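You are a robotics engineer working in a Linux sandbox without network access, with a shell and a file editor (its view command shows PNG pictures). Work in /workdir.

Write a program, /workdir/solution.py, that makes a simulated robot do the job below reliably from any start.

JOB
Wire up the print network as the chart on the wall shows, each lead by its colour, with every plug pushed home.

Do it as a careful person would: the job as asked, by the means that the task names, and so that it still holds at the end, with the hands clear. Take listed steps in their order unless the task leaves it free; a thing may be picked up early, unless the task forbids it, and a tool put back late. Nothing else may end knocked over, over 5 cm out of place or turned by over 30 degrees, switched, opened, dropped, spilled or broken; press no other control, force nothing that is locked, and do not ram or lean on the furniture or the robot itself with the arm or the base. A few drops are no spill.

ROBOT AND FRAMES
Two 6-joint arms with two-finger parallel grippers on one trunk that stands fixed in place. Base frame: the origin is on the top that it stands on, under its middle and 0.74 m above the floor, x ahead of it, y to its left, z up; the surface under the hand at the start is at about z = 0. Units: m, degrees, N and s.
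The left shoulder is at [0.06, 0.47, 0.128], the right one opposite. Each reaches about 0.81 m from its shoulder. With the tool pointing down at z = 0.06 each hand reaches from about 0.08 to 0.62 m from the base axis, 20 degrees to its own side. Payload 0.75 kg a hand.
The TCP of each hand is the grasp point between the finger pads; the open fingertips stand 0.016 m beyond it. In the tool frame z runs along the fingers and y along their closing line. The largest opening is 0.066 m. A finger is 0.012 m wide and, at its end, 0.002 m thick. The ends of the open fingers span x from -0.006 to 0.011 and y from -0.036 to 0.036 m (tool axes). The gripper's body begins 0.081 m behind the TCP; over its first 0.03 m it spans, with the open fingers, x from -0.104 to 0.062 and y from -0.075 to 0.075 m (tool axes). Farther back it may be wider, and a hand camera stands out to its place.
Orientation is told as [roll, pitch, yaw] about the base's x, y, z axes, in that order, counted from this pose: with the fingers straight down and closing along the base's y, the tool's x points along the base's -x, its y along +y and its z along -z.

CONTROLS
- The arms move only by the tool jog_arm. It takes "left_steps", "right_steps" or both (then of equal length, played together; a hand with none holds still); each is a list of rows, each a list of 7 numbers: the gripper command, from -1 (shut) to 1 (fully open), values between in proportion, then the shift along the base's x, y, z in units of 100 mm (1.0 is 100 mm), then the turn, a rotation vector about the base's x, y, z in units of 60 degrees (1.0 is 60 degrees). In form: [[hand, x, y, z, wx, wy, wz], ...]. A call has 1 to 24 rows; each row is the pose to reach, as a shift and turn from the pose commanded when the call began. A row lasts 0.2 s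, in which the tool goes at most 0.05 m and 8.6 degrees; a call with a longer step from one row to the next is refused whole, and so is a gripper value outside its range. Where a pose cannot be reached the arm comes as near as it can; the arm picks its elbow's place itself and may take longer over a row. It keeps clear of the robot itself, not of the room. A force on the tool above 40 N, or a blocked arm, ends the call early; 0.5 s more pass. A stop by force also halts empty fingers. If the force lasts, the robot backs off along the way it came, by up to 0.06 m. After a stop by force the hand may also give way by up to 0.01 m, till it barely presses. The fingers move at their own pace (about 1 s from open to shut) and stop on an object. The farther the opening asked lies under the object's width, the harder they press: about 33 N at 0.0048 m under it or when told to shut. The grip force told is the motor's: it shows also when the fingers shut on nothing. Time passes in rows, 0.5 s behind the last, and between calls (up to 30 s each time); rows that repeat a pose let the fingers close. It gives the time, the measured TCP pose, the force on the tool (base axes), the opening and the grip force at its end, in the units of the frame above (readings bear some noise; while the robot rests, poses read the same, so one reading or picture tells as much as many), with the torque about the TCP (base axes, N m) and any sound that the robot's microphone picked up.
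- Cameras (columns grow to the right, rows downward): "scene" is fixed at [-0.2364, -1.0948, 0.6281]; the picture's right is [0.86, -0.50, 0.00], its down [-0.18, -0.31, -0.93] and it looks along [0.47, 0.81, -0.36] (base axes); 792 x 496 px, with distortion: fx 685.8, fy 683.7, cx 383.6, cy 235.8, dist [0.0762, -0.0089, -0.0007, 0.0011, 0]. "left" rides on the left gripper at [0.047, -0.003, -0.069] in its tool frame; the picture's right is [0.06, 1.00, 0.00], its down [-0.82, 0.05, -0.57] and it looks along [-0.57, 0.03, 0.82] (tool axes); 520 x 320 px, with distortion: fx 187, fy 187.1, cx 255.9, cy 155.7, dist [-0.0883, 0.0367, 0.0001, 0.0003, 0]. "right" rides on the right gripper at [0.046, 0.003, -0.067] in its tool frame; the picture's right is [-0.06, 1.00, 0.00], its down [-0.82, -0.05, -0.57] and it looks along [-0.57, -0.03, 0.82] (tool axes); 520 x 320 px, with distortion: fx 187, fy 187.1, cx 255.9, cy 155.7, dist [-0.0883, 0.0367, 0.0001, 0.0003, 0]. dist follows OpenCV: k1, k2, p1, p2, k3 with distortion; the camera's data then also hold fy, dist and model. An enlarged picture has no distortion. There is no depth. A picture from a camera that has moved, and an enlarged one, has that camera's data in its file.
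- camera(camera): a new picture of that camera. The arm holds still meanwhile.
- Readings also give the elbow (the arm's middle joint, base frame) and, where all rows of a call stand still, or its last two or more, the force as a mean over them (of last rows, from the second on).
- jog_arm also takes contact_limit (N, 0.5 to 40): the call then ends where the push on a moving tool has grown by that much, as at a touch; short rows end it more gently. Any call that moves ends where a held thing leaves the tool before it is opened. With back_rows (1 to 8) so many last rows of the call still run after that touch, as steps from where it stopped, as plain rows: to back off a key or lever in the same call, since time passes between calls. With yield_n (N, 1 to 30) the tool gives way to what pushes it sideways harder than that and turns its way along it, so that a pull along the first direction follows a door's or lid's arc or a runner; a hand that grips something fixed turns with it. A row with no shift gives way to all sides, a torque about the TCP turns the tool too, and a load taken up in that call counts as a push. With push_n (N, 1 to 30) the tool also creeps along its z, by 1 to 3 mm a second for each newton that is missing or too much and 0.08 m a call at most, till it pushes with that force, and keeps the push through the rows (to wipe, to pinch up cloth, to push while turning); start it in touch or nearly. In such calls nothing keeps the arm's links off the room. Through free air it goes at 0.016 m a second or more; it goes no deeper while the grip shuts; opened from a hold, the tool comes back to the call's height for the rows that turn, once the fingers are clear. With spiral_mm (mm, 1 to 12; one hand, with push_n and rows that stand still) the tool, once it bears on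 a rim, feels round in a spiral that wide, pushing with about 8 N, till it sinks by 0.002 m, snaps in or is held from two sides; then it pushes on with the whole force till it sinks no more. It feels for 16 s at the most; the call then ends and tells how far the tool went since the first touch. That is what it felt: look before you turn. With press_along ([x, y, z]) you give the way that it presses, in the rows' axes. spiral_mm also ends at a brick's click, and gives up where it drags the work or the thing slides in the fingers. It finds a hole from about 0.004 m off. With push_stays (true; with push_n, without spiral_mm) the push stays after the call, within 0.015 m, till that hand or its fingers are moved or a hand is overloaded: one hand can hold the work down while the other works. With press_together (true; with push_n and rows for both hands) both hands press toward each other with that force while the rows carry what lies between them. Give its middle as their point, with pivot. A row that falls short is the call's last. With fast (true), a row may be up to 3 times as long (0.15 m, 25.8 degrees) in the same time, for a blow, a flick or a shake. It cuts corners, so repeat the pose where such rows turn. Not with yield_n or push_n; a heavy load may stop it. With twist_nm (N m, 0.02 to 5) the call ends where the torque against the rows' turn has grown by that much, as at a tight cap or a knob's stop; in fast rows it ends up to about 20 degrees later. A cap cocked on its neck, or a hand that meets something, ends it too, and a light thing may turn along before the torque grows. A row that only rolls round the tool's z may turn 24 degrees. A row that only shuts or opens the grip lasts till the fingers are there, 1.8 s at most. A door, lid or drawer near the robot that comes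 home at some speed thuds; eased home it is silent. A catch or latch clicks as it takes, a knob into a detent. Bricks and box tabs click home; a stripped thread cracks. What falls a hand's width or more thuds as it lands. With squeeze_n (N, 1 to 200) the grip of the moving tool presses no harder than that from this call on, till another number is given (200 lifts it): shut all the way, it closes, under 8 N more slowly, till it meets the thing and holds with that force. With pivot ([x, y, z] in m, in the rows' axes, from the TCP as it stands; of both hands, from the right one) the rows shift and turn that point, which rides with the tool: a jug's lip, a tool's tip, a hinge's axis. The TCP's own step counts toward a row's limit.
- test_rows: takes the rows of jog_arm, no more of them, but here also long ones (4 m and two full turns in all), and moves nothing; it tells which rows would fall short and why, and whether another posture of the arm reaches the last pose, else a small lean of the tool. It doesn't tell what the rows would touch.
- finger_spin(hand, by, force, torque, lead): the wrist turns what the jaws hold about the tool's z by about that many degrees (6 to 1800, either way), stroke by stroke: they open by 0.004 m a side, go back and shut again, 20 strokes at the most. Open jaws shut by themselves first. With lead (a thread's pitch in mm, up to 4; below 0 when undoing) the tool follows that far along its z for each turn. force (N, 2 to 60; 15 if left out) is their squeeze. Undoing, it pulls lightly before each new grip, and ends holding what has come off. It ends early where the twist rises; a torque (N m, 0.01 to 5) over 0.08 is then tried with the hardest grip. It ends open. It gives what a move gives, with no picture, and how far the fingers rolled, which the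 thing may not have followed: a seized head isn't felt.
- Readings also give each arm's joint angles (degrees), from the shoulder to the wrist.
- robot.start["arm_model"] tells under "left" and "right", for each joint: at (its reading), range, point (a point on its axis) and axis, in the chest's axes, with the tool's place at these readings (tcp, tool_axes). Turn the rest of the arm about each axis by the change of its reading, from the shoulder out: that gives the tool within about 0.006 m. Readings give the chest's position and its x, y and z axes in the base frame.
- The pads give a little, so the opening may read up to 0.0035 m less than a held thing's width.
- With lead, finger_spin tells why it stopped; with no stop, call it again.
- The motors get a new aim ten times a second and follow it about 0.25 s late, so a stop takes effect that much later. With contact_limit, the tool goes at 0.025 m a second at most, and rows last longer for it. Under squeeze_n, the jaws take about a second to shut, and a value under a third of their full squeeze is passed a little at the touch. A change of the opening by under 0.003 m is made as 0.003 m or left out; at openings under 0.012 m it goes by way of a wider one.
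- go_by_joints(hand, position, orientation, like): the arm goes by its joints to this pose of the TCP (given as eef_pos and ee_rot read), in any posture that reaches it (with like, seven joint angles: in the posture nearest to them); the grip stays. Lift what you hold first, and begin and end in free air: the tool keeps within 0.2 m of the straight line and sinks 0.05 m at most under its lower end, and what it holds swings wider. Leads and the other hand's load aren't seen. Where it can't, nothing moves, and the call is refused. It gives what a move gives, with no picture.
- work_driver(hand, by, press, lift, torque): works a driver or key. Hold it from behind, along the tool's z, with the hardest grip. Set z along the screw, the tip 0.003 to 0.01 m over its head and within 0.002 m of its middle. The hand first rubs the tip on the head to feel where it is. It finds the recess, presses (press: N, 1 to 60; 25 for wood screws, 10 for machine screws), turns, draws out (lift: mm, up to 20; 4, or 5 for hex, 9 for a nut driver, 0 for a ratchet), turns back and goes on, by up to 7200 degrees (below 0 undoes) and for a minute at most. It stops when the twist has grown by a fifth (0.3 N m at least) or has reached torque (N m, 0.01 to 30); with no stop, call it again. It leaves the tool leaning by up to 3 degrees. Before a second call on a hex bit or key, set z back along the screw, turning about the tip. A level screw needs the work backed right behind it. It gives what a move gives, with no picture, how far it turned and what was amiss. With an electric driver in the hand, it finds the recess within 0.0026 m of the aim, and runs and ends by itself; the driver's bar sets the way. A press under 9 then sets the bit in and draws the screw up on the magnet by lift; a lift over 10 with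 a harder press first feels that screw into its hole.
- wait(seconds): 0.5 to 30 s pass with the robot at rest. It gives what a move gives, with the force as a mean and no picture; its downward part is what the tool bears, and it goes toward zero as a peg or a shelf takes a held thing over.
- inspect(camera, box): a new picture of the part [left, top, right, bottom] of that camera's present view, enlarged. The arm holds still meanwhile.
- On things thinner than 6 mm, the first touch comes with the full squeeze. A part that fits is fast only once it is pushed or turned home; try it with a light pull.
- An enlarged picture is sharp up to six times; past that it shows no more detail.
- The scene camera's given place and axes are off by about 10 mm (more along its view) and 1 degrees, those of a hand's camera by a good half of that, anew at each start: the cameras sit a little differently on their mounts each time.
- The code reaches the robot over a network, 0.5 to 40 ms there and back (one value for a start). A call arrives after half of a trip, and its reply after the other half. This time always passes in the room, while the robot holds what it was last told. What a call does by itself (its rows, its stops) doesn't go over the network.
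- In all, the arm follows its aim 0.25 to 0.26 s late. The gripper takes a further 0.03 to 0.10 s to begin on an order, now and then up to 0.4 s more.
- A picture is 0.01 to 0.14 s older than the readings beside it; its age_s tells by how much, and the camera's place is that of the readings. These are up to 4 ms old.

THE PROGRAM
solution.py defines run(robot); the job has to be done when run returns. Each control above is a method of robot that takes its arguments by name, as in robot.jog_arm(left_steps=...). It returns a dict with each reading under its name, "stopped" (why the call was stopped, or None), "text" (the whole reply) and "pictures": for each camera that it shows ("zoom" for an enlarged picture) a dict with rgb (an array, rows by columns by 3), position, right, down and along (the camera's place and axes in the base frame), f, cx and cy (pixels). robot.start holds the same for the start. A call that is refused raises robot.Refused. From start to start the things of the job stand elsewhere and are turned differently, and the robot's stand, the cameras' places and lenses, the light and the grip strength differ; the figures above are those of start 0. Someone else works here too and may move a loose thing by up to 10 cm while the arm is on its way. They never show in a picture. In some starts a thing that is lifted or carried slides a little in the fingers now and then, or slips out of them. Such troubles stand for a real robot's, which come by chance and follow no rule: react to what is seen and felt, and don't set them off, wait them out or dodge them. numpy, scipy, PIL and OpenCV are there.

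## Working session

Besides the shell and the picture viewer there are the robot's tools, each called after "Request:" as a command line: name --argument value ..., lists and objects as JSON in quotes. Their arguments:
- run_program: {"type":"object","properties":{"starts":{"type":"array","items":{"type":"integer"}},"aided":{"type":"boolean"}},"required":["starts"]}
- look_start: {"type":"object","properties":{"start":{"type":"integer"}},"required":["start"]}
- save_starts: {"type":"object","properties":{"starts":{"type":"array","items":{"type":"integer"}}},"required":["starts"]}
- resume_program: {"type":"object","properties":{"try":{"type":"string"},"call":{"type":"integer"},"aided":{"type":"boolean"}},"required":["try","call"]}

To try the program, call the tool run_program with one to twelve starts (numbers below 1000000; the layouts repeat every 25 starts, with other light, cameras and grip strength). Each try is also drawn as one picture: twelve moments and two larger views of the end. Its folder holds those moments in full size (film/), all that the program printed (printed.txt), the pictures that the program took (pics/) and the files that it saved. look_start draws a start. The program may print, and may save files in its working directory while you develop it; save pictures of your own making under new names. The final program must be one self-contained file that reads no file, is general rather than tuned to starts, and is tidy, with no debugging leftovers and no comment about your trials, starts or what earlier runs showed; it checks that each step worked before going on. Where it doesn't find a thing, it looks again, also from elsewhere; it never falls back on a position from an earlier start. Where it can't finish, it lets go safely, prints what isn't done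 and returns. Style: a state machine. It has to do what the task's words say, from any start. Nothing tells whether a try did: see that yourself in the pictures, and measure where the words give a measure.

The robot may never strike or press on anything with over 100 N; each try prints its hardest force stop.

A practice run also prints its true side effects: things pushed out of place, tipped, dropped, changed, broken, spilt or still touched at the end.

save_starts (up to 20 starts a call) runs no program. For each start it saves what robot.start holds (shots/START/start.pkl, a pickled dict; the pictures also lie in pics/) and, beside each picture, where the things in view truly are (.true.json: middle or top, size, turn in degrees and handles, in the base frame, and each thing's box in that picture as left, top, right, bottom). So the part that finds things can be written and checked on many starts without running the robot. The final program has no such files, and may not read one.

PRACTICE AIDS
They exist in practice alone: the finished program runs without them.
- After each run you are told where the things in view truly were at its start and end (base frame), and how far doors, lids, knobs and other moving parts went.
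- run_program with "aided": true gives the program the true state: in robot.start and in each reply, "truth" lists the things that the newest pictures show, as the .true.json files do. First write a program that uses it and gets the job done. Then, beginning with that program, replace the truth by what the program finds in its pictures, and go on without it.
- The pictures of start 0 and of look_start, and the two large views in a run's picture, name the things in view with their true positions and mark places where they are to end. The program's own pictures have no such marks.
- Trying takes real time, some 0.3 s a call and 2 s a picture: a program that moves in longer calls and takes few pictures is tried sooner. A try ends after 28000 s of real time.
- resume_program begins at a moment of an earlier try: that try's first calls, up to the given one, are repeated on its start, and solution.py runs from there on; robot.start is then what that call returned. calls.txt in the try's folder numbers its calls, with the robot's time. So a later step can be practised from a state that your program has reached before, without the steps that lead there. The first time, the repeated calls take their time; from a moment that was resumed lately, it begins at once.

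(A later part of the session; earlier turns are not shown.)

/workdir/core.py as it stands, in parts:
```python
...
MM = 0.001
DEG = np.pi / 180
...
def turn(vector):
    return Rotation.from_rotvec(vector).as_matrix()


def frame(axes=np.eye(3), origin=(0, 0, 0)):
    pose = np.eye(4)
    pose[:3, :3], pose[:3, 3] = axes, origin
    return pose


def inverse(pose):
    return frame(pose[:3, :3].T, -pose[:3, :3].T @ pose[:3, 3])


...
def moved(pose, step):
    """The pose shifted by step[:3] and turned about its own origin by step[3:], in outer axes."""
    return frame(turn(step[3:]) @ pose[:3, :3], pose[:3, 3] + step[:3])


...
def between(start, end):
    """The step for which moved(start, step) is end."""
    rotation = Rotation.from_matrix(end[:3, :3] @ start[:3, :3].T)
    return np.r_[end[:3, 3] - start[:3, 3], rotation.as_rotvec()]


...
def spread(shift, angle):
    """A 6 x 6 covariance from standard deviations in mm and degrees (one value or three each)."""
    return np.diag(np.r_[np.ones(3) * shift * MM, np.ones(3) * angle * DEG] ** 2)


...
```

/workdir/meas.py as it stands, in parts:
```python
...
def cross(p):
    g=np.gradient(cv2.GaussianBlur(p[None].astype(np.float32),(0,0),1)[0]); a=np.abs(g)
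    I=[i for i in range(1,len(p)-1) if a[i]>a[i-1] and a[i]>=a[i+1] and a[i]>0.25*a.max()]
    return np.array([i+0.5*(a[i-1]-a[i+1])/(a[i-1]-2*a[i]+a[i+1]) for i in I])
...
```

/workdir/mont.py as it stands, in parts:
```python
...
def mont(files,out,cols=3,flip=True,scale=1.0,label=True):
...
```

```bash
cd /workdir; cat > t4.py <<'E'
from core import *
import pickle,time,lib0,sys
from scipy.optimize import least_squares
np.set_printoptions(precision=2,suppress=True,linewidth=170)
ALL=pickle.load(open('t3.pkl','rb'))
def grav(K,q):
    A,J,P=K.fk(q); ax=J[3:].T; c=[((P[1]+P[2])/2,0.8,2),((P[2]+P[4])/2,0.75,3),(P[4]+0.45*(A[:3,3]-P[4]),0.9,5)]
    return np.array([sum(m*np.cross(p-P[i],[0,0,-9.81])@ax[i] for p,m,n in c if i<n) for i in range(6)])
for mode in ('offs','lash'):
  for s,(obs,mount,K) in ALL.items():
    G=[]
    for k,(h,q,*_) in enumerate(obs):
        G.append(np.tanh((q-obs[k-1][1])/(1*DEG)))
    W=[np.linalg.cholesky(np.linalg.inv(np.linalg.inv(I+np.eye(6))*2+spread(0.4,0.15))).T for h,q,c,I,f in obs]; w=np.ones(len(obs))
    def res(x):
        row=frame(turn([0,0,x[2]]),[x[0],x[1],0]); out=[]
        for (h,q,c,I,f),g in zip(obs,G):
            e=x[3:21] if h=='left' else x[21:39]
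            cam=K[h].fk(q+e[:6]+e[12:18]*g)[0]@moved(mount[h],e[6:12]); out.append(between(c,inverse(row)@cam))
        return np.array(out)
    sg=np.r_[[2*DEG]*6,[0.7*MM]*3,[0.4*DEG]*3,np.ones(6)*0.5*DEG*(1 if mode=='lash' else 1e-4)]
    f=lambda x:np.r_[np.concatenate([k*a@r for k,a,r in zip(w,W,res(x))]),x[3:]/np.r_[sg,sg]]
    x=np.r_[0.48,0.05,0,np.zeros(36)]
    for it in range(3):
        o=least_squares(f,x,x_scale=np.r_[.01,.01,.01,sg,sg],max_nfev=4); x=o.x; r=res(x); chi=np.array([np.mean((a@b)**2) for a,b in zip(W,r)]); w=1/np.sqrt(1+(chi/4)**2)
    print(mode,s,len(obs),'row',x[:2]*1e3,round(x[2]/DEG,2),'chi',np.median(chi).round(2),(chi>5).sum(),'mad',1.48*np.median(np.abs(r),0)*np.r_[[1e3]*3,[1/DEG]*3])
    for e in (x[3:21],x[21:39]): print('     ',e[:6]/DEG,e[6:9]*1e3,e[9:12]/DEG,e[12:18]/DEG if mode=='lash' else '')
    if s==6 and mode=='offs':
        for (h,q,c,I,f),a,b in zip(obs,r,chi): print(h[0],c[:3,3].round(2),a*np.r_[[1e3]*3,[1/DEG]*3],b.round(1))
E
python3 t4.py
```

```text
offs 0 32 row [420.22  49.18] 0.34 chi 0.3 0 mad [0.55 0.4  0.46 0.03 0.13 0.07]
      [-0.52 -0.11 -0.08  1.07  0.57  0.69] [0.79 0.91 0.75] [ 0.37  0.25 -0.26] 
      [ 0.1  -0.42  0.43  1.06 -1.61 -3.08] [ 0.86 -0.72  0.87] [-0.13  0.24  0.13] 
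offs 2 30 row [520.94  46.49] 0.05 chi 0.23 2 mad [0.48 0.39 0.8  0.08 0.25 0.08]
      [ 0.08  0.13 -0.14 -0.14 -0.34  3.93] [0.7  0.04 0.61] [ 0.23  0.28 -0.2 ] 
      [ 0.73  0.41 -0.35 -2.24 -0.4   1.65] [1.75 0.55 0.16] [-0.01 -0.21 -0.03] 
offs 6 31 row [517.7   48.08] 0.21 chi 1.4 9 mad [0.53 0.78 0.85 0.18 0.31 0.22]
      [-0.74  0.04  0.28  1.74  0.16 -3.03] [1.57 1.73 0.35] [ 0.78 -0.05 -0.26] 
      [-0.52  0.25 -0.2   2.19  0.58 -2.85] [ 0.12 -1.98 -0.08] [-0.15 -0.01  0.36] 
l [-0.25  0.11  0.22] [ 0.07 -0.96 -0.26  0.13 -0.34 -0.21] 1.6
r [-0.26 -0.2   0.21] [ 1.08  0.75  0.8  -0.06  0.19 -0.15] 0.6
l [-0.16  0.3   0.13] [ 0.23  1.49 -3.12  0.52 -0.12  0.07] 7.8
l [-0.14  0.33  0.11] [-0.07 -0.86  0.68  0.08  0.23  0.08] 0.4
l [-0.12  0.32  0.1 ] [ 0.28 -0.63  1.05  0.55 -0.07  0.13] 2.6
l [-0.15  0.22  0.12] [-1.72 -1.3   1.28  0.09  0.36  0.23] 6.9
l [-0.15  0.25  0.11] [-0.31 -0.01 -0.79 -0.16 -0.15  0.11] 0.4
l [-0.12  0.24  0.09] [-0.36 -0.09  0.08  0.02 -0.42 -0.02] 1.0
l [-0.15  0.1   0.12] [-2.67 -3.65  1.23 -0.05  0.48  0.22] 23.2
l [-0.14  0.13  0.11] [-0.35  0.12 -0.39 -0.08  0.28  0.1 ] 0.9
l [-0.12  0.12  0.09] [-0.12  0.72  0.19  0.15  0.01 -0.15] 0.5
l [-0.15 -0.02  0.12] [-2.55 -4.46  1.17 -0.11  0.41  0.25] 28.8
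l [-0.14  0.01  0.1 ] [ 1.39  0.08  0.53 -0.14  0.89  0.15] 2.0
l [-0.12  0.    0.09] [ 0.46  0.57  0.26  0.09 -0.21 -0.19] 1.1
l [-0.15 -0.08  0.13] [-0.36 -3.5   1.06 -0.11  0.68 -0.23] 15.1
l [-0.15 -0.09  0.13] [ 0.35 -0.19  0.57 -0.11  0.21  0.15] 0.8
l [-0.14 -0.09  0.13] [ 0.36 -0.14 -0.07 -0.08  0.15  0.1 ] 0.4
r [-0.16 -0.42  0.14] [ 1.64 -1.1  -1.41 -0.37 -0.28 -0.34] 6.7
r [-0.15 -0.45  0.11] [-0.23  0.17 -0.64  0.06  0.15  0.15] 0.8
r [-0.12 -0.44  0.1 ] [-1.04  0.21 -0.24 -0.21 -0.18 -0.22] 1.2
r [-0.16 -0.3   0.13] [-1.62  2.29  0.86 -0.2   0.27 -0.21] 9.4
r [-0.12 -0.31  0.1 ] [-0.16 -0.06  0.08 -0.01 -0.02 -0.11] 0.1
r [-0.15 -0.16  0.12] [-0.93  2.49  0.9  -0.17  0.49 -0.21] 8.6
r [-0.15 -0.19  0.11] [-0.09 -0.53 -1.18  0.33  0.09  0.02] 1.4
r [-0.12 -0.18  0.1 ] [ 0.48 -0.39  0.5  -0.17 -0.15  0.18] 1.1
r [-0.15 -0.04  0.13] [-1.79  2.75  0.35 -0.07  0.18 -0.22] 11.2
r [-0.15 -0.07  0.1 ] [ 0.77 -0.11 -0.28  0.2   0.42 -0.09] 1.4
r [-0.12 -0.06  0.1 ] [ 0.45 -0.25 -0.13 -0.12 -0.5   0.24] 1.9
r [-0.15  0.01  0.13] [0.09 0.21 0.31 0.12 0.11 0.1 ] 0.3
r [-0.15  0.01  0.13] [ 0.29 -0.26  1.92  0.2  -0.03  0.04] 3.1
r [-0.15  0.01  0.13] [ 0.03 -0.28 -0.5   0.03 -0.02  0.01] 0.2
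offs 13 31 row [515.07  45.64] -0.12 chi 0.3 4 mad [0.51 0.44 0.68 0.06 0.17 0.04]
      [ 0.2   0.1  -0.45 -0.11  1.42 -0.51] [2.26 0.18 1.31] [ 0.32  0.22 -0.02] 
      [-0.37 -0.36  0.37  0.73  1.16 -0.99] [ 1.6  -0.87  1.03] [-0.48  0.05  0.25] 
offs 20 30 row [420.32  95.8 ] -0.18 chi 1.27 2 mad [0.42 0.88 0.99 0.08 0.4  0.33]
      [ 0.59  0.13  0.21 -0.94 -1.24  0.77] [-0.13  0.42 -0.45] [ 0.    0.42 -0.16] 
      [ 0.88 -0.19  0.72 -2.81 -0.8  -1.65] [-0.19  0.15 -0.05] [-0.24  0.24 -0.11] 
lash 0 32 row [420.41  49.24] 0.35 chi 0.24 0 mad [0.5  0.39 0.45 0.04 0.15 0.06]
      [-0.55 -0.11 -0.12  1.11  0.63  0.65] [0.81 0.85 0.88] [ 0.4   0.23 -0.25] [ 0.01  0.01 -0.   -0.03 -0.01  0.03]
      [ 0.1  -0.42  0.38  1.08 -1.58 -3.1 ] [ 0.78 -0.72  1.02] [-0.14  0.23  0.13] [-0.01  0.03  0.02 -0.05  0.01 -0.04]
lash 2 30 row [521.09  46.51] 0.05 chi 0.25 2 mad [0.51 0.35 0.67 0.08 0.26 0.08]
      [ 0.07  0.13 -0.16 -0.13 -0.34  3.91] [0.69 0.06 0.65] [ 0.21  0.28 -0.2 ] [-0.01  0.02  0.01 -0.02  0.    0.  ]
      [ 0.71  0.4  -0.37 -2.23 -0.38  1.64] [1.71 0.62 0.26] [-0.02 -0.22 -0.05] [ 0.01  0.01  0.01 -0.01  0.02  0.02]
lash 6 31 row [518.55  48.85] 0.34 chi 1.27 5 mad [0.72 0.69 0.86 0.16 0.25 0.23]
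      [-0.81  0.02  0.34  1.52  0.39 -2.76] [1.01 1.3  0.27] [ 1.09 -0.24 -0.18] [-0.12  0.07  0.   -0.38  0.06 -0.2 ]
      [-0.49  0.32 -0.42  2.19  0.75 -2.98] [-0.68 -2.01  0.64] [-0.26  0.01  0.32] [-0.06  0.06  0.04 -0.3   0.05 -0.07]
lash 13 31 row [515.54  45.55] -0.14 chi 0.33 4 mad [0.46 0.4  0.63 0.06 0.18 0.05]
      [ 0.17  0.13 -0.54 -0.09  1.5  -0.55] [2.09 0.06 1.52] [0.35 0.2  0.01] [ 0.01  0.    0.03 -0.05  0.03  0.01]
      [-0.42 -0.36  0.32  0.68  1.18 -0.99] [ 1.68 -0.76  1.09] [-0.5   0.1   0.23] [-0.    0.04  0.03 -0.03  0.09 -0.  ]
lash 20 30 row [420.43  95.6 ] -0.21 chi 0.75 0 mad [0.42 0.51 0.85 0.12 0.28 0.16]
      [ 0.62  0.1   0.18 -1.03 -1.12  0.8 ] [0.21 0.36 0.13] [ 0.12  0.49 -0.15] [-0.05 -0.01 -0.13 -0.28 -0.13 -0.06]
      [ 0.92 -0.22  0.65 -2.87 -0.63 -1.6 ] [0.06 0.08 0.24] [-0.33  0.38 -0.08] [-0.05  0.04 -0.07 -0.22 -0.02 -0.12]
```

```bash
cd /workdir && ls && cat src/10_geom.py && cat src/30_row.py && cat src/35_fingers.py && cat build.py
```

```text
__pycache__
an1.py
an2.py
ba.pkl
ba.py
ba2.pkl
ba2.py
build.py
core.py
glyph.py
glyph2.py
glyphs.pkl
glyphs.txt
labels.pkl
lib0.py
meas.py
mont.py
mosaic.png
pics
plot.py
runs
shots
solution.py
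src
start0
t1.py
t2.py
t3.pkl
t3.py
t4.py
v
from dataclasses import dataclass, field

import cv2
import numpy as np
from scipy.spatial.transform import Rotation

MM = 0.001
DEG = np.pi / 180
HANDS = ("left", "right")


# ---------------------------------------------------------------------------------------------
# Geometry
# ---------------------------------------------------------------------------------------------

def turn(vector):
    return Rotation.from_rotvec(vector).as_matrix()


def frame(axes=np.eye(3), origin=(0, 0, 0)):
    pose = np.eye(4)
    pose[:3, :3], pose[:3, 3] = axes, origin
    return pose


def inverse(pose):
    return frame(pose[:3, :3].T, -pose[:3, :3].T @ pose[:3, 3])


def apply(pose, points):
    return np.asarray(points) @ pose[:3, :3].T + pose[:3, 3]


def moved(pose, step):
    """The pose shifted by step[:3] and turned about its own origin by step[3:], in outer axes."""
    return frame(turn(step[3:]) @ pose[:3, :3], pose[:3, 3] + step[:3])


def shifted(pose, shift):
    return frame(pose[:3, :3], pose[:3, 3] + shift)


def between(start, end):
    """The step for which moved(start, step) is end."""
    rotation = Rotation.from_matrix(end[:3, :3] @ start[:3, :3].T)
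    return np.r_[end[:3, 3] - start[:3, 3], rotation.as_rotvec()]


def unit(vectors):
    return vectors / (np.linalg.norm(vectors, axis=-1, keepdims=True) + 1e-12)


def tool_axes(roll_pitch_yaw):
    return Rotation.from_euler("xyz", roll_pitch_yaw, degrees=True).as_matrix() * [-1, 1, -1]


def spread(shift, angle):
    """A 6 x 6 covariance from standard deviations in mm and degrees (one value or three each)."""
    return np.diag(np.r_[np.ones(3) * shift * MM, np.ones(3) * angle * DEG] ** 2)


def in_axes(covariance, axes):
    both = np.kron(np.eye(2), axes)
    return both @ covariance @ both.T


class Picture:
    """An undistorted picture of a hand camera, with the camera's pose as the robot reads it."""

    def __init__(self, data):
        self.rgb = np.asarray(data["rgb"], np.float32)
        self.grey = self.rgb.mean(axis=2)
        self.size = np.array(self.grey.shape[::-1])
        self.f = float(data["f"])
        self.centre = np.array([data["cx"], data["cy"]], float)
        axes = Rotation.from_matrix(np.column_stack([data["right"], data["down"], data["along"]]))
        self.read_pose = frame(axes.as_matrix(), data["position"])

    def project(self, points):
        """Pixels of points given in the camera's frame."""
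        return points[..., :2] / np.maximum(points[..., 2:], 1e-4) * self.f + self.centre

    def contains(self, pixels, margin=3):
        return np.all((pixels >= margin) & (pixels <= self.size - 1 - margin), axis=-1)

    def on_plane(self, image, to_camera, origin, along_columns, along_rows, size):
        """The image as it lies on a plane, and a mask of the part of the plane that is in view."""
        axes = to_camera[:3, :3]
        columns = np.column_stack([axes @ along_columns, axes @ along_rows, apply(to_camera, origin)])
        lens = np.array([[self.f, 0, self.centre[0]], [0, self.f, self.centre[1]], [0, 0, 1]])
        flags = cv2.INTER_LINEAR | cv2.WARP_INVERSE_MAP
        flat = cv2.warpPerspective(image, lens @ columns, size, flags=flags,
                                   borderMode=cv2.BORDER_REPLICATE)
        seen = cv2.warpPerspective(np.ones_like(self.grey), lens @ columns, size, flags=flags) > 0.99
        depth = columns[2] @ np.stack([*np.meshgrid(*map(np.arange, size)), np.ones(size[::-1])], 1)
        return flat, seen & (depth > 0)


def sample(image, pixels):
    pixels = pixels.astype(np.float32)
    return cv2.remap(image, pixels[..., 0], pixels[..., 1], cv2.INTER_LINEAR,
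                     borderMode=cv2.BORDER_REPLICATE)


def blurred(image, sigma):
    return cv2.GaussianBlur(image, (0, 0), sigma)


def best_offsets(response, window):
    """For each row of edge responses: the offset of the peak from the middle, and its height."""
    reach = response.shape[1] // 2
    inner = response[:, 1:-1]
    peaks = np.where((inner >= response[:, :-2]) & (inner > response[:, 2:]), inner, 0)
    offsets = np.arange(1 - reach, reach)
    index = np.argmax(peaks * np.exp(-0.5 * (offsets / np.reshape(window, (-1, 1))) ** 2), axis=1)
    rows = np.arange(len(response))
    low, top, high = (response[rows, index + k] for k in range(3))
    fraction = np.clip(0.5 * (low - high) / np.minimum(low - 2 * top + high, -1e-6), -0.5, 0.5)
    return offsets[index] + fraction, peaks[rows, index]


def edge_step(picture, pose, points, normals, offsets, weights, prior, prior_covariance, scale):
    """One robust update of an object's pose in the camera's frame from matched edge points.

    The points (camera frame) were seen `offsets` pixels along their image normals. Returns the new
    pose, what the edges alone tell about it (information matrix), and each point's final weight.
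    """
    depth = points[:, 2:]
    gradient = np.c_[normals, -np.sum(normals * points[:, :2], axis=1) / depth[:, 0]]
    gradient *= picture.f / depth
    jacobian = np.c_[gradient, np.cross(points - pose[:3, 3], gradient)]
    stiffness = np.linalg.inv(prior_covariance)
    pull = stiffness @ between(pose, prior)
    step = np.zeros(6)
    for width in (4 * scale, 2 * scale, scale, scale):
        fit = np.clip(1 - ((offsets - jacobian @ step) / width) ** 2, 0, 1) ** 2
        weighted = jacobian.T * (weights * fit)
        information = weighted @ jacobian
        step = np.linalg.solve(information + stiffness, weighted @ offsets + pull)
    return moved(pose, step), information, fit * (weights > 0)


# ---------------------------------------------------------------------------------------------
# The row of devices. Its frame: x into the fronts, y to the left, z up from the table.
# ---------------------------------------------------------------------------------------------

@dataclass(frozen=True)
class Device:
    name: str
    middle: float       # mm to the right of the gateway's middle
    width: float
    height: float
    ink: int            # 1 for light lettering, -1 for dark
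    vents_show: bool
    title_size: float
    sockets: tuple      # label, kind, mm to the right of the device's middle


DEVICES = (
    Device("DISK", -337, 46, 120, 1, False, 9.45, (("USB", "usb", 0),)),
    Device("COMPUTER", -234, 120, 84, 1, True, 9.45, (("USB", "usb", -30), ("LAN", "lan", 30))),
    Device("MODEM", -129, 50, 150, -1, True, 0, (("OUT", "lan", 0),)),
    Device("GATEWAY", 0, 168, 84, 1, True, 9.45,
           (("WAN", "lan", -54), ("LAN 1", "lan", 0), ("LAN 2", "lan", 54))),
    Device("PRINT SERVER", 173, 138, 84, -1, True, 9.45,
           (("LAN", "lan", -46), ("USB", "usb", 0), ("DC IN", "dc", 46))),
    Device("LABEL PRINTER", 317, 110, 125, 1, False, 8.07,
           (("USB", "usb", -26), ("DC IN", "dc", 26))),
    Device("POWER", 437, 90, 84, -1, True, 9.45, (("DC A", "dc", -23), ("DC B", "dc", 23))),
)
SOCKET_HEIGHT = 45
SOCKET_MOUTH = {"usb": (13.2, 5.65), "lan": (13.0, 9.05), "dc": (6.55, 6.55)}
SOCKET_RIM = 0.72


@dataclass(frozen=True)
class Socket:
    name: str
    kind: str
    y: float

    @property
    def pose(self):
        return frame(origin=(0, self.y, SOCKET_HEIGHT * MM))


SOCKETS = tuple(Socket(f"{device.name} {label}", kind, -(device.middle + offset) * MM)
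                for device in DEVICES for label, kind, offset in device.sockets)


def rectangle(x, y, width, height):
    return np.array([[-1, -1], [1, -1], [1, 1], [-1, 1]]) * [width / 2, height / 2] + [x, y]


def circle(x, y, diameter, corners=16):
    angles = np.arange(corners) * 2 * np.pi / corners
    return np.c_[np.cos(angles), np.sin(angles)] * diameter / 2 + [x, y]


def lettering(text, middle, baseline, size):
    """The text's letters, each a list of outlines: the outer one first, then its holes."""
    letters, pen = [], 0
    for index, letter in enumerate(text):
        advance, outlines = GLYPHS[letter]
        if outlines:
            letters.append([np.array([corner.split(",") for corner in outline.split()], float)
                            + [pen, 0] for outline in outlines.split("|")])
        pen += advance + KERNING.get(text[index:index + 2], 0)
    return [[(outline - [pen / 2, 0]) * size / 100 + [middle, baseline] for outline in letter]
            for letter in letters]


def front_marks():
    """All that is printed on the fronts, as (outlines, 1 if light or -1 if dark)."""
    for device in DEVICES:
        if device.title_size:
            baseline = device.height - 5 - device.title_size - 0.4 * (device.height > 100)
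            for letter in lettering(device.name, device.middle, baseline, device.title_size):
                yield letter, device.ink
        for label, kind, offset in device.sockets:
            x = device.middle + offset
            for letter in lettering(label, x, SOCKET_HEIGHT + 12.4, 7.63):
                yield letter, device.ink
            mouth, rim = (circle(x, SOCKET_HEIGHT, size[0]) if kind == "dc"
                          else rectangle(x, SOCKET_HEIGHT, *size)
                          for size in np.add(SOCKET_MOUTH[kind], [[0], [2 * SOCKET_RIM]]))
            yield ([rim, mouth], 1) if device.ink > 0 else ([(rim + 3 * mouth) / 4], -1)
        if device.vents_show:
            for x in np.arange(8, device.width - 8, 7) - device.width / 2:
                yield [rectangle(device.middle + x + 1.27, 13.2, 2.55, 12.1)], -1


class Fronts:
    """Finds the row of devices in a picture by what is printed on their fronts."""

    LEFT, TOP, WIDTH, HEIGHT = -520, 180, 1160, 230     # extent of the drawing, mm

    def __init__(self):
        points, brighter = [], []
        drawing = np.zeros((self.HEIGHT * 4, self.WIDTH * 4), np.float32)
        for outlines, tone in front_marks():
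            pixels = [((outline - [self.LEFT, self.TOP]) * [4, -4] + 1.5) * 16 for outline in outlines]
            cv2.fillPoly(drawing, [np.int32(p) for p in pixels], tone, shift=4)
            for index, outline in enumerate(outlines):
                sense = np.sign(cv2.contourArea(outline.astype(np.float32), oriented=True))
                for a, b in zip(outline, np.roll(outline, -1, axis=0)):
                    count = int(np.linalg.norm(b - a) / 0.9)
                    inward = unit(np.array([a[1] - b[1], b[0] - a[0]])) * sense * (-1 if index else 1)
                    points += [a + (b - a) * (k + 1) / (count + 1) for k in range(count)]
                    brighter += [inward * tone] * count
        in_row = np.array([[0, -1, 0], [0, 0, 1]])
        self.points, self.brighter = np.array(points) @ in_row * MM, np.array(brighter) @ in_row
        drawing = cv2.resize(drawing, (self.WIDTH, self.HEIGHT), interpolation=cv2.INTER_AREA)
        self.drawing = blurred(drawing, 1.0) - blurred(drawing, 3.0)

    def search(self, picture, camera, depths, yaws, rolls, reach):
        """Poses of the camera in the row's frame, near the guess, under which the fronts match best."""
        flat_size, results = (260, 140), []
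        smooth = blurred(picture.grey, 0.4 * picture.f * MM / abs(camera[0, 3]))
        for depth in depths:
            for yaw in yaws:
                for roll in rolls:
                    guess = moved(camera, np.array([depth, 0, 0, roll, 0, yaw]))
                    left = int(np.clip(-guess[1, 3] / MM - 130, self.LEFT + 130, 250))
                    flat, seen = picture.on_plane(smooth, inverse(guess), [0, -left * MM, 135 * MM],
                                                  [0, -MM, 0], [0, 0, -MM], flat_size)
                    detail = blurred(flat, 0.9) - blurred(flat, 3.0)
                    detail *= cv2.erode(np.uint8(seen), np.ones((5, 5)))
                    detail /= np.sqrt(blurred(detail ** 2, 5.0) + 9)
                    x, y = left - self.LEFT, self.TOP - 135
                    part = self.drawing[y - reach[1]:y + flat_size[1] + reach[1],
                                        x - reach[0]:x + flat_size[0] + reach[0]]
                    score = cv2.matchTemplate(part, detail, cv2.TM_CCORR)
                    _, best, _, (column, row) = cv2.minMaxLoc(score)
                    shift = np.array([0, reach[0] - column, reach[1] - row]) * MM
                    results.append((best / (np.linalg.norm(detail) + 1), shifted(guess, shift)))
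        return [pose for _, pose in sorted(results, key=lambda result: -result[0])]

    def fit(self, picture, camera, prior, covariance, hidden=None, reaches=(1.6, 1.0, 0.6, 0.4, 0.4)):
        """Refines the camera's pose in the row's frame. Returns it, the information that the picture
        gives about it, and the points of the fronts that matched."""
        smooth = blurred(picture.grey, 0.8)
        slopes = np.dstack([cv2.Sobel(smooth, cv2.CV_32F, *axis, scale=1 / 8) for axis in ((1, 0), (0, 1))])
        information, matched = np.zeros((6, 6)), np.zeros((0, 3))
        for reach in reaches:
            to_camera = inverse(camera)
            points = apply(to_camera, self.points)
            pixels = picture.project(points)
            shown = picture.contains(pixels) & (points[:, 2] > 0.02)
            if hidden is not None and shown.any():
                shown[shown] = sample(hidden, pixels[shown][None])[0] < 0.5
            if shown.sum() < 12:
                return camera, np.zeros((6, 6)), np.zeros((0, 3))
            points, pixels = points[shown], pixels[shown]
            along = np.cross([1, 0, 0], self.brighter[shown]) @ to_camera[:3, :3].T
            tangents = unit(picture.project(points + along * MM) - pixels)
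            across = picture.project(points + self.brighter[shown] @ to_camera[:3, :3].T * MM) - pixels
            normals = tangents[:, ::-1] * [1, -1]
            normals *= np.sign(np.sum(normals * across, axis=1))[:, None]
            per_mm = picture.f * MM / np.median(points[:, 2])
            steps = np.arange(-int(reach * per_mm) - 2, int(reach * per_mm) + 3)
            slope = sample(slopes, pixels[:, None] + steps[:, None] * normals[:, None])
            response = np.einsum("nsk,nk->ns", slope, normals) \
                - 0.7 * np.abs(np.einsum("nsk,nk->ns", slope, tangents))
            offsets, strength = best_offsets(response, reach * per_mm + 1)
            noise = max(0.6, 0.2 * per_mm)
            weights = np.clip(strength / 3 - 0.5, 0, 1) / (1.5 * noise) ** 2
            # The fit moves the fronts about the camera; the camera moves the opposite way.
            axes = camera[:3, :3]
            nudge, information, fit = edge_step(
                picture, np.eye(4), points, normals, offsets, weights,
                inverse(inverse(camera) @ prior), in_axes(covariance, axes.T),
                max(reach * per_mm, 1.6 * noise))
            camera, information = camera @ inverse(nudge), in_axes(information, axes)
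            matched = self.points[shown][(fit > 0.4) & (strength > 3)]
        return camera, information, matched


# ---------------------------------------------------------------------------------------------
# The fingertips, which show where a hand's camera truly sits
# ---------------------------------------------------------------------------------------------

# Corners of a fingertip's outline in tool axes (mm); y counts outward from the pad.
FINGER_OUTLINE = np.array([[9.3, 7.7, 3.2], [7.4, 0, 16.15], [-2.9, 0, 15.85], [-10.6, 2.05, -6.75]])


def finger_edges(gap):
    points, directions = [], []
    for side in (1, -1):
        corners = (FINGER_OUTLINE * MM + [0, gap / 2, 0]) * [1, side, 1]
        for a, b in zip(corners, corners[1:]):
            points.append(a + (b - a) * np.linspace(0.12, 0.88, 14)[:, None])
            directions.append(np.tile(unit(b - a) * side, (14, 1)))
    return np.vstack(points), np.vstack(directions)


def fit_fingers(picture, gap, stated):
    """The tool's pose in the camera's frame, and the share of the fingers' outline that matched."""
    points, directions = finger_edges(gap)

    def outline(pose):
        pixels = picture.project(apply(pose, points))
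        tangents = unit(picture.project(apply(pose, points + directions * MM)) - pixels)
        return pixels, tangents[:, ::-1] * [-1, 1]

    tone = np.sqrt(picture.grey)
    shifts = np.stack(np.meshgrid(*[np.arange(-21, 22, 1.5) * MM] * 3), -1).reshape(-1, 3)
    pixels = picture.project(apply(stated, points)[None] + shifts[:, None])
    normals, coarse = outline(stated)[1], blurred(tone, 2.5)
    contrast = sample(coarse, pixels + 4 * normals) - sample(coarse, pixels - 4 * normals)
    pose = shifted(stated, shifts[np.argmax(np.clip(contrast, -3, 3).sum(axis=1))])
    fine = blurred(tone, 0.8)
    for reach in (10, 6, 4, 3, 3):
        pixels, normals = outline(pose)
        steps = np.arange(-reach - 1, reach + 2)
        response = np.gradient(sample(fine, pixels[:, None] + steps[:, None] * normals[:, None]), axis=1)
        offsets, strength = best_offsets(response, reach)
        weights = (strength > 0.3) * picture.contains(pixels) / 0.5 ** 2
        pose, _, fit = edge_step(picture, pose, apply(pose, points), normals, offsets, weights,
                                 stated, spread(8, 0.4), reach / 2)
    return pose, np.mean(fit > 0.5)
import glob,sys
def core(): return ''.join(open(f).read() for f in sorted(glob.glob('/workdir/src/*.py')))
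if __name__=='__main__':
    s=core(); open('/workdir/core.py','w').write(s)
    if len(sys.argv)>1:
        open('/workdir/solution.py','w').write(s if sys.argv[1]=='final' else s+'\n\n'+''.join(open(a).read() for a in sys.argv[1:]))
```

```bash
cd /workdir && cat lib0.py && cat solution.py && cat mont.py plot.py && ls runs runs/006_start0 && wc -c src/20_font.py
```

```text
import numpy as np, time, os, pickle, sys
from scipy.spatial.transform import Rotation as Ro
R0=np.diag([-1.,1,-1])
def rot(rpy): return Ro.from_euler('xyz',rpy,degrees=True).as_matrix()@R0
def rv(v): return Ro.from_rotvec(v).as_matrix()
def lg(R): return Ro.from_matrix(R).as_rotvec()
def T(R,p):
    M=np.eye(4); M[:3,:3]=R; M[:3,3]=p; return M
J6=[0,1,3,4,5,6]
class Kin:
    def __init__(s,start,h):
        m=start['arm_model'][h]; c=np.array(start['chest position'])
        s.at=np.radians(m['at'])[J6]; s.pt=np.array(m['point'])[J6]+c; s.ax=np.array(m['axis'])[J6]; s.ax/=np.linalg.norm(s.ax,axis=1)[:,None]
        s.M=T(Ro.from_matrix(np.array(m['tool_axes']).T).as_matrix(),np.array(m['tcp'])+c)
    def fk(s,q):
        A=np.eye(4); P=[];X=[]
        for i in range(6):
            P.append(A[:3,:3]@s.pt[i]+A[:3,3]); X.append(A[:3,:3]@s.ax[i])
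            R=rv(s.ax[i]*(q[i]-s.at[i])); A=A@T(R,s.pt[i]-R@s.pt[i])
        A=A@s.M; P=np.array(P);X=np.array(X)
        return A,np.vstack([np.cross(X,A[:3,3]-P).T,X.T]),P
    def ik(s,G,q):
        q=np.array(q,float)
        for _ in range(50):
            A,J,_=s.fk(q); e=np.r_[G[:3,3]-A[:3,3],lg(G[:3,:3]@A[:3,:3].T)]
            if np.abs(e).max()<1e-7: break
            d=np.linalg.solve(J.T@J+1e-8*np.eye(6),J.T@e); q+=d*min(1,0.3/np.abs(d).max())
        return q
def pose(r,h): return T(rot(r[h+'_ee_rot']),r[h+'_eef_pos'])
def joints(r,h): return np.radians(r[h+'_joint angles'])[J6]

class Dev:
    def __init__(s,robot):
        s.robot=robot; s.r=robot.start; s.g={'left':1,'right':1}; s.pics=[]; s.log=[]
        s.K={h:Kin(robot.start,h) for h in s.g} if 'arm_model' in robot.start else {h:Kin(pickle.load(open('/workdir/shots/0/start.pkl','rb')),h) for h in s.g}
    def pose(s,h): return pose(s.r,h)
    def jog(s,h,d,dR=(0,0,0),g=None,hold=0,step=0.04,**kw):
        if g is not None: s.g[h]=g
        d=np.array(d,float); dR=np.array(dR,float)
        n=int(max(1,np.ceil(np.linalg.norm(d)/step),np.ceil(np.linalg.norm(dR)/7)))
        rows=[[s.g[h],*(d*10*k/n),*(dR/60*k/n)] for k in list(range(1,n+1))+[n]*hold]
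        s.r=s.robot.jog_arm(**{h+'_steps':[[float(x) for x in w] for w in rows]},**kw)
        if s.r['stopped']: print('STOP',s.r['stopped'])
        s.log.append((h,d,dR,{k:v for k,v in s.r.items() if k!='pictures'}))
        return s.r
    def go(s,h,G,g=None,n=1,**kw):
        for _ in range(n):
            C=s.pose(h); s.jog(h,G[:3,3]-C[:3,3],np.degrees(lg(G[:3,:3]@C[:3,:3].T)),g,**kw)
    def cam(s,h,box=None,tag=''):
        r=s.robot.camera(camera=h) if box is None else s.robot.inspect(camera=h,box=[float(b) for b in box])
        p=dict(r['pictures'][h if box is None else 'zoom']); p.update(hand=h,tag=tag,truth=r.get('truth'))
        if h!='scene': p.update(pose=s.pose(h),q=joints(s.r,h),gap=s.r[h+'_finger_gap'],force=s.r[h+'_force'])
        s.pics.append(p); return p
    def save(s): pickle.dump((s.pics,s.log),open('pics.pkl','wb'))
    def show(s,h,t=''):
        r=s.r; print(t,r['t'],r[h+'_eef_pos'],r[h+'_ee_rot'],'F',r[h+'_force'],'gap',r[h+'_finger_gap'],r[h+'_grasp_force'],[l for l in r['text'].split('\n') if not l.startswith(('left_','right_','chest','t:','left joints','right joints'))])
import sys; sys.path.insert(0,'/workdir')
from lib0 import *
def run(robot):
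    d=Dev(robot)
    for h,s in (('left',1),('right',-1)):
        d.go(h,T(rot([0,10,0]),[0.30,0.22*s,0.17]))
        for g in (1,-0.1,-0.55):
            d.jog(h,[0,0,0],g=g,hold=1); d.cam(h,[130,60,390,220],tag='finger')
        d.go(h,T(rot([0,-25,0]),[0.33,0.15*s,0.17]),g=1); d.cam(h,[130,40,390,200],tag='far')
        d.go(h,T(rot([0,-10,0]),[0.33,0.35*s,0.17]))
    import cv2
    # rough distance of the row from the far view
    import core
    F=core.Fronts(); p=core.Picture(d.pics[-1]); cam=core.inverse(core.frame(origin=[0.48,0.05,0]))@p.read_pose
    c=F.search(p,cam,np.arange(-0.11,0.09,0.01),[0],np.array([-4,0,4])*core.DEG,(120,25))[0]
    c,I,m=F.fit(p,c,c,core.spread(15,4),reaches=(4,3,2.5,2,1.6,1,.6,.4,.4)); row=p.read_pose@core.inverse(c); print(len(m),row[:3,3],np.degrees(lg(row[:3,:3])))
    X=row[0,3]; assert len(m)>300 and 0.38<X<0.6
    for h,ys in (('left',(0.36,0.28,0.16,0.04,-0.06)),('right',(-0.40,-0.27,-0.14,-0.02,0.08))):
        for y in ys:
            for x,z,t,yaw in ((X-0.10,0.09,25,20*np.sign(y+0.01)),(X-0.10,0.06,15,-10*np.sign(y+0.01)),(X-0.06,0.06,30,0)):
                d.go(h,T(rot([0,-t,yaw]),[x,y,z])); d.cam(h,[150,75,370,210],tag='near')
        d.go(h,T(rot([0,-10,0]),[0.36,0.35*np.sign(ys[0]),0.15]))
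    d.save()
import sys,cv2,numpy as np
def mont(files,out,cols=3,flip=True,scale=1.0,label=True):
    ims=[]
    for f in files:
        im=cv2.imread(f) if isinstance(f,str) else f
        if flip: im=im[::-1,::-1]
        if scale!=1: im=cv2.resize(im,None,fx=scale,fy=scale,interpolation=cv2.INTER_AREA if scale<1 else cv2.INTER_CUBIC)
        im=np.ascontiguousarray(im)
        if label and isinstance(f,str): cv2.putText(im,f.split('/')[-1][:-4],(3,12),0,0.45,(255,0,255),1)
        ims.append(im)
    H=max(i.shape[0] for i in ims);W=max(i.shape[1] for i in ims)
    rows=(len(ims)+cols-1)//cols
    o=np.zeros((rows*H,cols*W,3),np.uint8)
    for k,i in enumerate(ims): o[k//cols*H:k//cols*H+i.shape[0],k%cols*W:k%cols*W+i.shape[1]]=i
    cv2.imwrite(out,o)
if __name__=='__main__':
    mont(sys.argv[4:],sys.argv[1],int(sys.argv[2]),scale=abs(float(sys.argv[3])),flip=float(sys.argv[3])>0)
import cv2,numpy as np
COL=[(255,0,0),(0,160,0),(0,0,255),(200,150,0),(200,0,200),(0,150,255),(0,0,0),(120,120,120)]
def panel(series,w=780,h=220,title='',x=None,dots=False):
    im=np.full((h,w,3),255,np.uint8)
    S=[np.asarray(s,float) for s in series]
    lo=min(np.nanmin(s) for s in S);hi=max(np.nanmax(s) for s in S);hi+=1e-9
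    X=[np.arange(len(s)) if x is None else np.asarray(x if np.ndim(x[0])==0 else x[i],float) for i,s in enumerate(S)]
    x0=min(a.min() for a in X);x1=max(a.max() for a in X)+1e-9
    fy=lambda v:h-15-(v-lo)/(hi-lo)*(h-30); fx=lambda v:45+(v-x0)/(x1-x0)*(w-55)
    for v in np.linspace(lo,hi,5): cv2.line(im,(45,int(fy(v))),(w,int(fy(v))),(225,225,225)); cv2.putText(im,f'{v:.3g}',(0,int(fy(v))+4),0,0.35,(0,0,0))
    for v in np.linspace(x0,x1,6): cv2.putText(im,f'{v:.3g}',(int(fx(v))-15,h-2),0,0.35,(0,0,0))
    for k,s in enumerate(S):
        P=np.c_[fx(X[k]),fy(s)]; P=P[np.isfinite(P).all(1)].astype(np.int32)
        if not dots: cv2.polylines(im,[P],False,COL[k%8],1,cv2.LINE_AA)
        for p in P: cv2.circle(im,tuple(int(a) for a in p),1 if not dots else 2,COL[k%8],-1)
    cv2.putText(im,title,(50,12),0,0.45,(0,0,0)); return im
def grid(ps,cols,out):
    while len(ps)%cols: ps.append(np.full_like(ps[0],255))
    cv2.imwrite(out,np.vstack([np.hstack(ps[i:i+cols]) for i in range(0,len(ps),cols)]))
runs:
003_start0
004_start0
005_start0
006_start0
007_start0
007_start13
007_start2
007_start20
007_start6

runs/006_start0:
calls.txt
film
film.png
pics
pics.pkl
printed.txt
solution.py
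3417 src/20_font.py
```

View /workdir/start0/pics/000_scene.png

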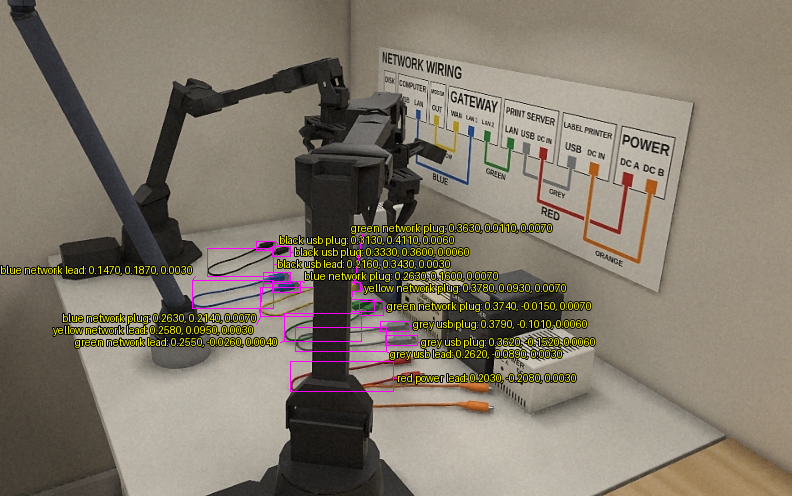

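```bash
cd /workdir && cat > t5.py <<'E'
import pickle,cv2,numpy as np
from mont import mont
from lib0 import *
pics,log=pickle.load(open('runs/006_start0/pics.pkl','rb'))
for i,p in enumerate(pics): print(i,p['tag'],p['hand'],round(p['f']),np.round(p['pose'][:3,3],3),p['gap'])
ims=[p['rgb'][:,:,::-1] for p in pics if p['tag'] in('rj','usb','dc')]
mont(ims[:12],'v/a.png',3)
E
python3 t5.py; cat runs/006_start0/solution.py
```

```text
0 finger left 187 [0.358 0.3   0.15 ] 0.0659
1 finger left 555 [0.358 0.3   0.15 ] 0.0659
2 finger left 187 [0.358 0.3   0.15 ] 0.04
3 finger left 555 [0.358 0.3   0.15 ] 0.04
4 finger left 187 [0.358 0.3   0.15 ] 0.025
5 finger left 555 [0.358 0.3   0.15 ] 0.025
6 finger left 187 [0.358 0.3   0.15 ] 0.015
7 finger left 555 [0.358 0.3   0.15 ] 0.015
8 finger left 187 [0.358 0.3   0.15 ] 0.0
9 finger left 555 [0.358 0.3   0.15 ] 0.0
10 finger right 187 [ 0.295 -0.3    0.123] 0.0659
11 finger right 555 [ 0.295 -0.3    0.123] 0.0659
12 finger right 187 [ 0.296 -0.3    0.123] 0.04
13 finger right 555 [ 0.296 -0.3    0.123] 0.04
14 finger right 187 [ 0.296 -0.3    0.123] 0.025
15 finger right 555 [ 0.296 -0.3    0.123] 0.025
16 finger right 187 [ 0.296 -0.301  0.123] 0.015
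17 finger right 555 [ 0.296 -0.301  0.123] 0.015
18 finger right 187 [ 0.296 -0.301  0.123] 0.0
19 finger right 555 [ 0.296 -0.301  0.123] 0.0
20 rj right 187 [0.33  0.083 0.039] 0.0659
21 rj right 636 [0.33  0.083 0.039] 0.0659
22 rj right 187 [0.352 0.045 0.036] 0.0659
23 rj right 636 [0.352 0.045 0.036] 0.0659
24 rj right 187 [0.39  0.045 0.095] 0.0659
25 rj right 636 [0.39  0.045 0.095] 0.0659
26 usb right 187 [ 0.334 -0.086  0.04 ] 0.0656
27 usb right 636 [ 0.334 -0.086  0.04 ] 0.0656
28 usb right 187 [ 0.334 -0.132  0.033] 0.0656
29 usb right 636 [ 0.334 -0.132  0.033] 0.0656
30 usb right 187 [ 0.369 -0.146  0.065] 0.0656
31 usb right 636 [ 0.369 -0.146  0.065] 0.0656
32 dc right 187 [ 0.276 -0.201  0.042] 0.0656
33 dc right 636 [ 0.276 -0.201  0.042] 0.0656
34 dc right 187 [ 0.278 -0.244  0.036] 0.0656
35 dc right 636 [ 0.278 -0.244  0.036] 0.0656
36 dc right 187 [ 0.307 -0.266  0.032] 0.0656
37 dc right 636 [ 0.307 -0.266  0.032] 0.0656
import sys; sys.path.insert(0,'/workdir')
from lib0 import *
def run(robot):
    d=Dev(robot)
    d.go('left',T(rot([0,-10,0]),[0.36,0.30,0.15]))
    d.go('right',T(rot([0,-25,0]),[0.30,-0.30,0.12]))
    for h in ('left','right'):
        for g in (1,0.2,-0.25,-0.55,-1):
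            d.jog(h,[0,0,0],g=g); d.show(h); d.cam(h,tag='finger'); d.cam(h,[170,80,340,185],tag='finger')
        d.jog(h,[0,0,0],g=1)
    d.go('left',T(rot([0,-10,0]),[0.36,0.42,0.15]))
    h='right'
    for name,p,yaw in (('rj',[0.378,0.093,0.007],12),('usb',[0.379,-0.101,0.006],-16),('dc',[0.322,-0.215,0.007],-15)):
        p=np.array(p)
        for tilt,dy,back in ((-30,0,0.0),(20,0,0.0),(25,50,0),(30,90,0)):
            R=rot([0,-tilt,yaw+dy]); ax=R@np.array([-0.57,-0.03,0.82])
            G=T(R,p-ax*(0.045 if tilt<0 else 0.06))
            U=G.copy(); U[2,3]=0.10
            if tilt<0: continue
            d.go(h,U); d.go(h,G,n=2); d.cam(h,tag=name); d.cam(h,[185,110,335,202],tag=name); d.go(h,U)
    d.save()
```

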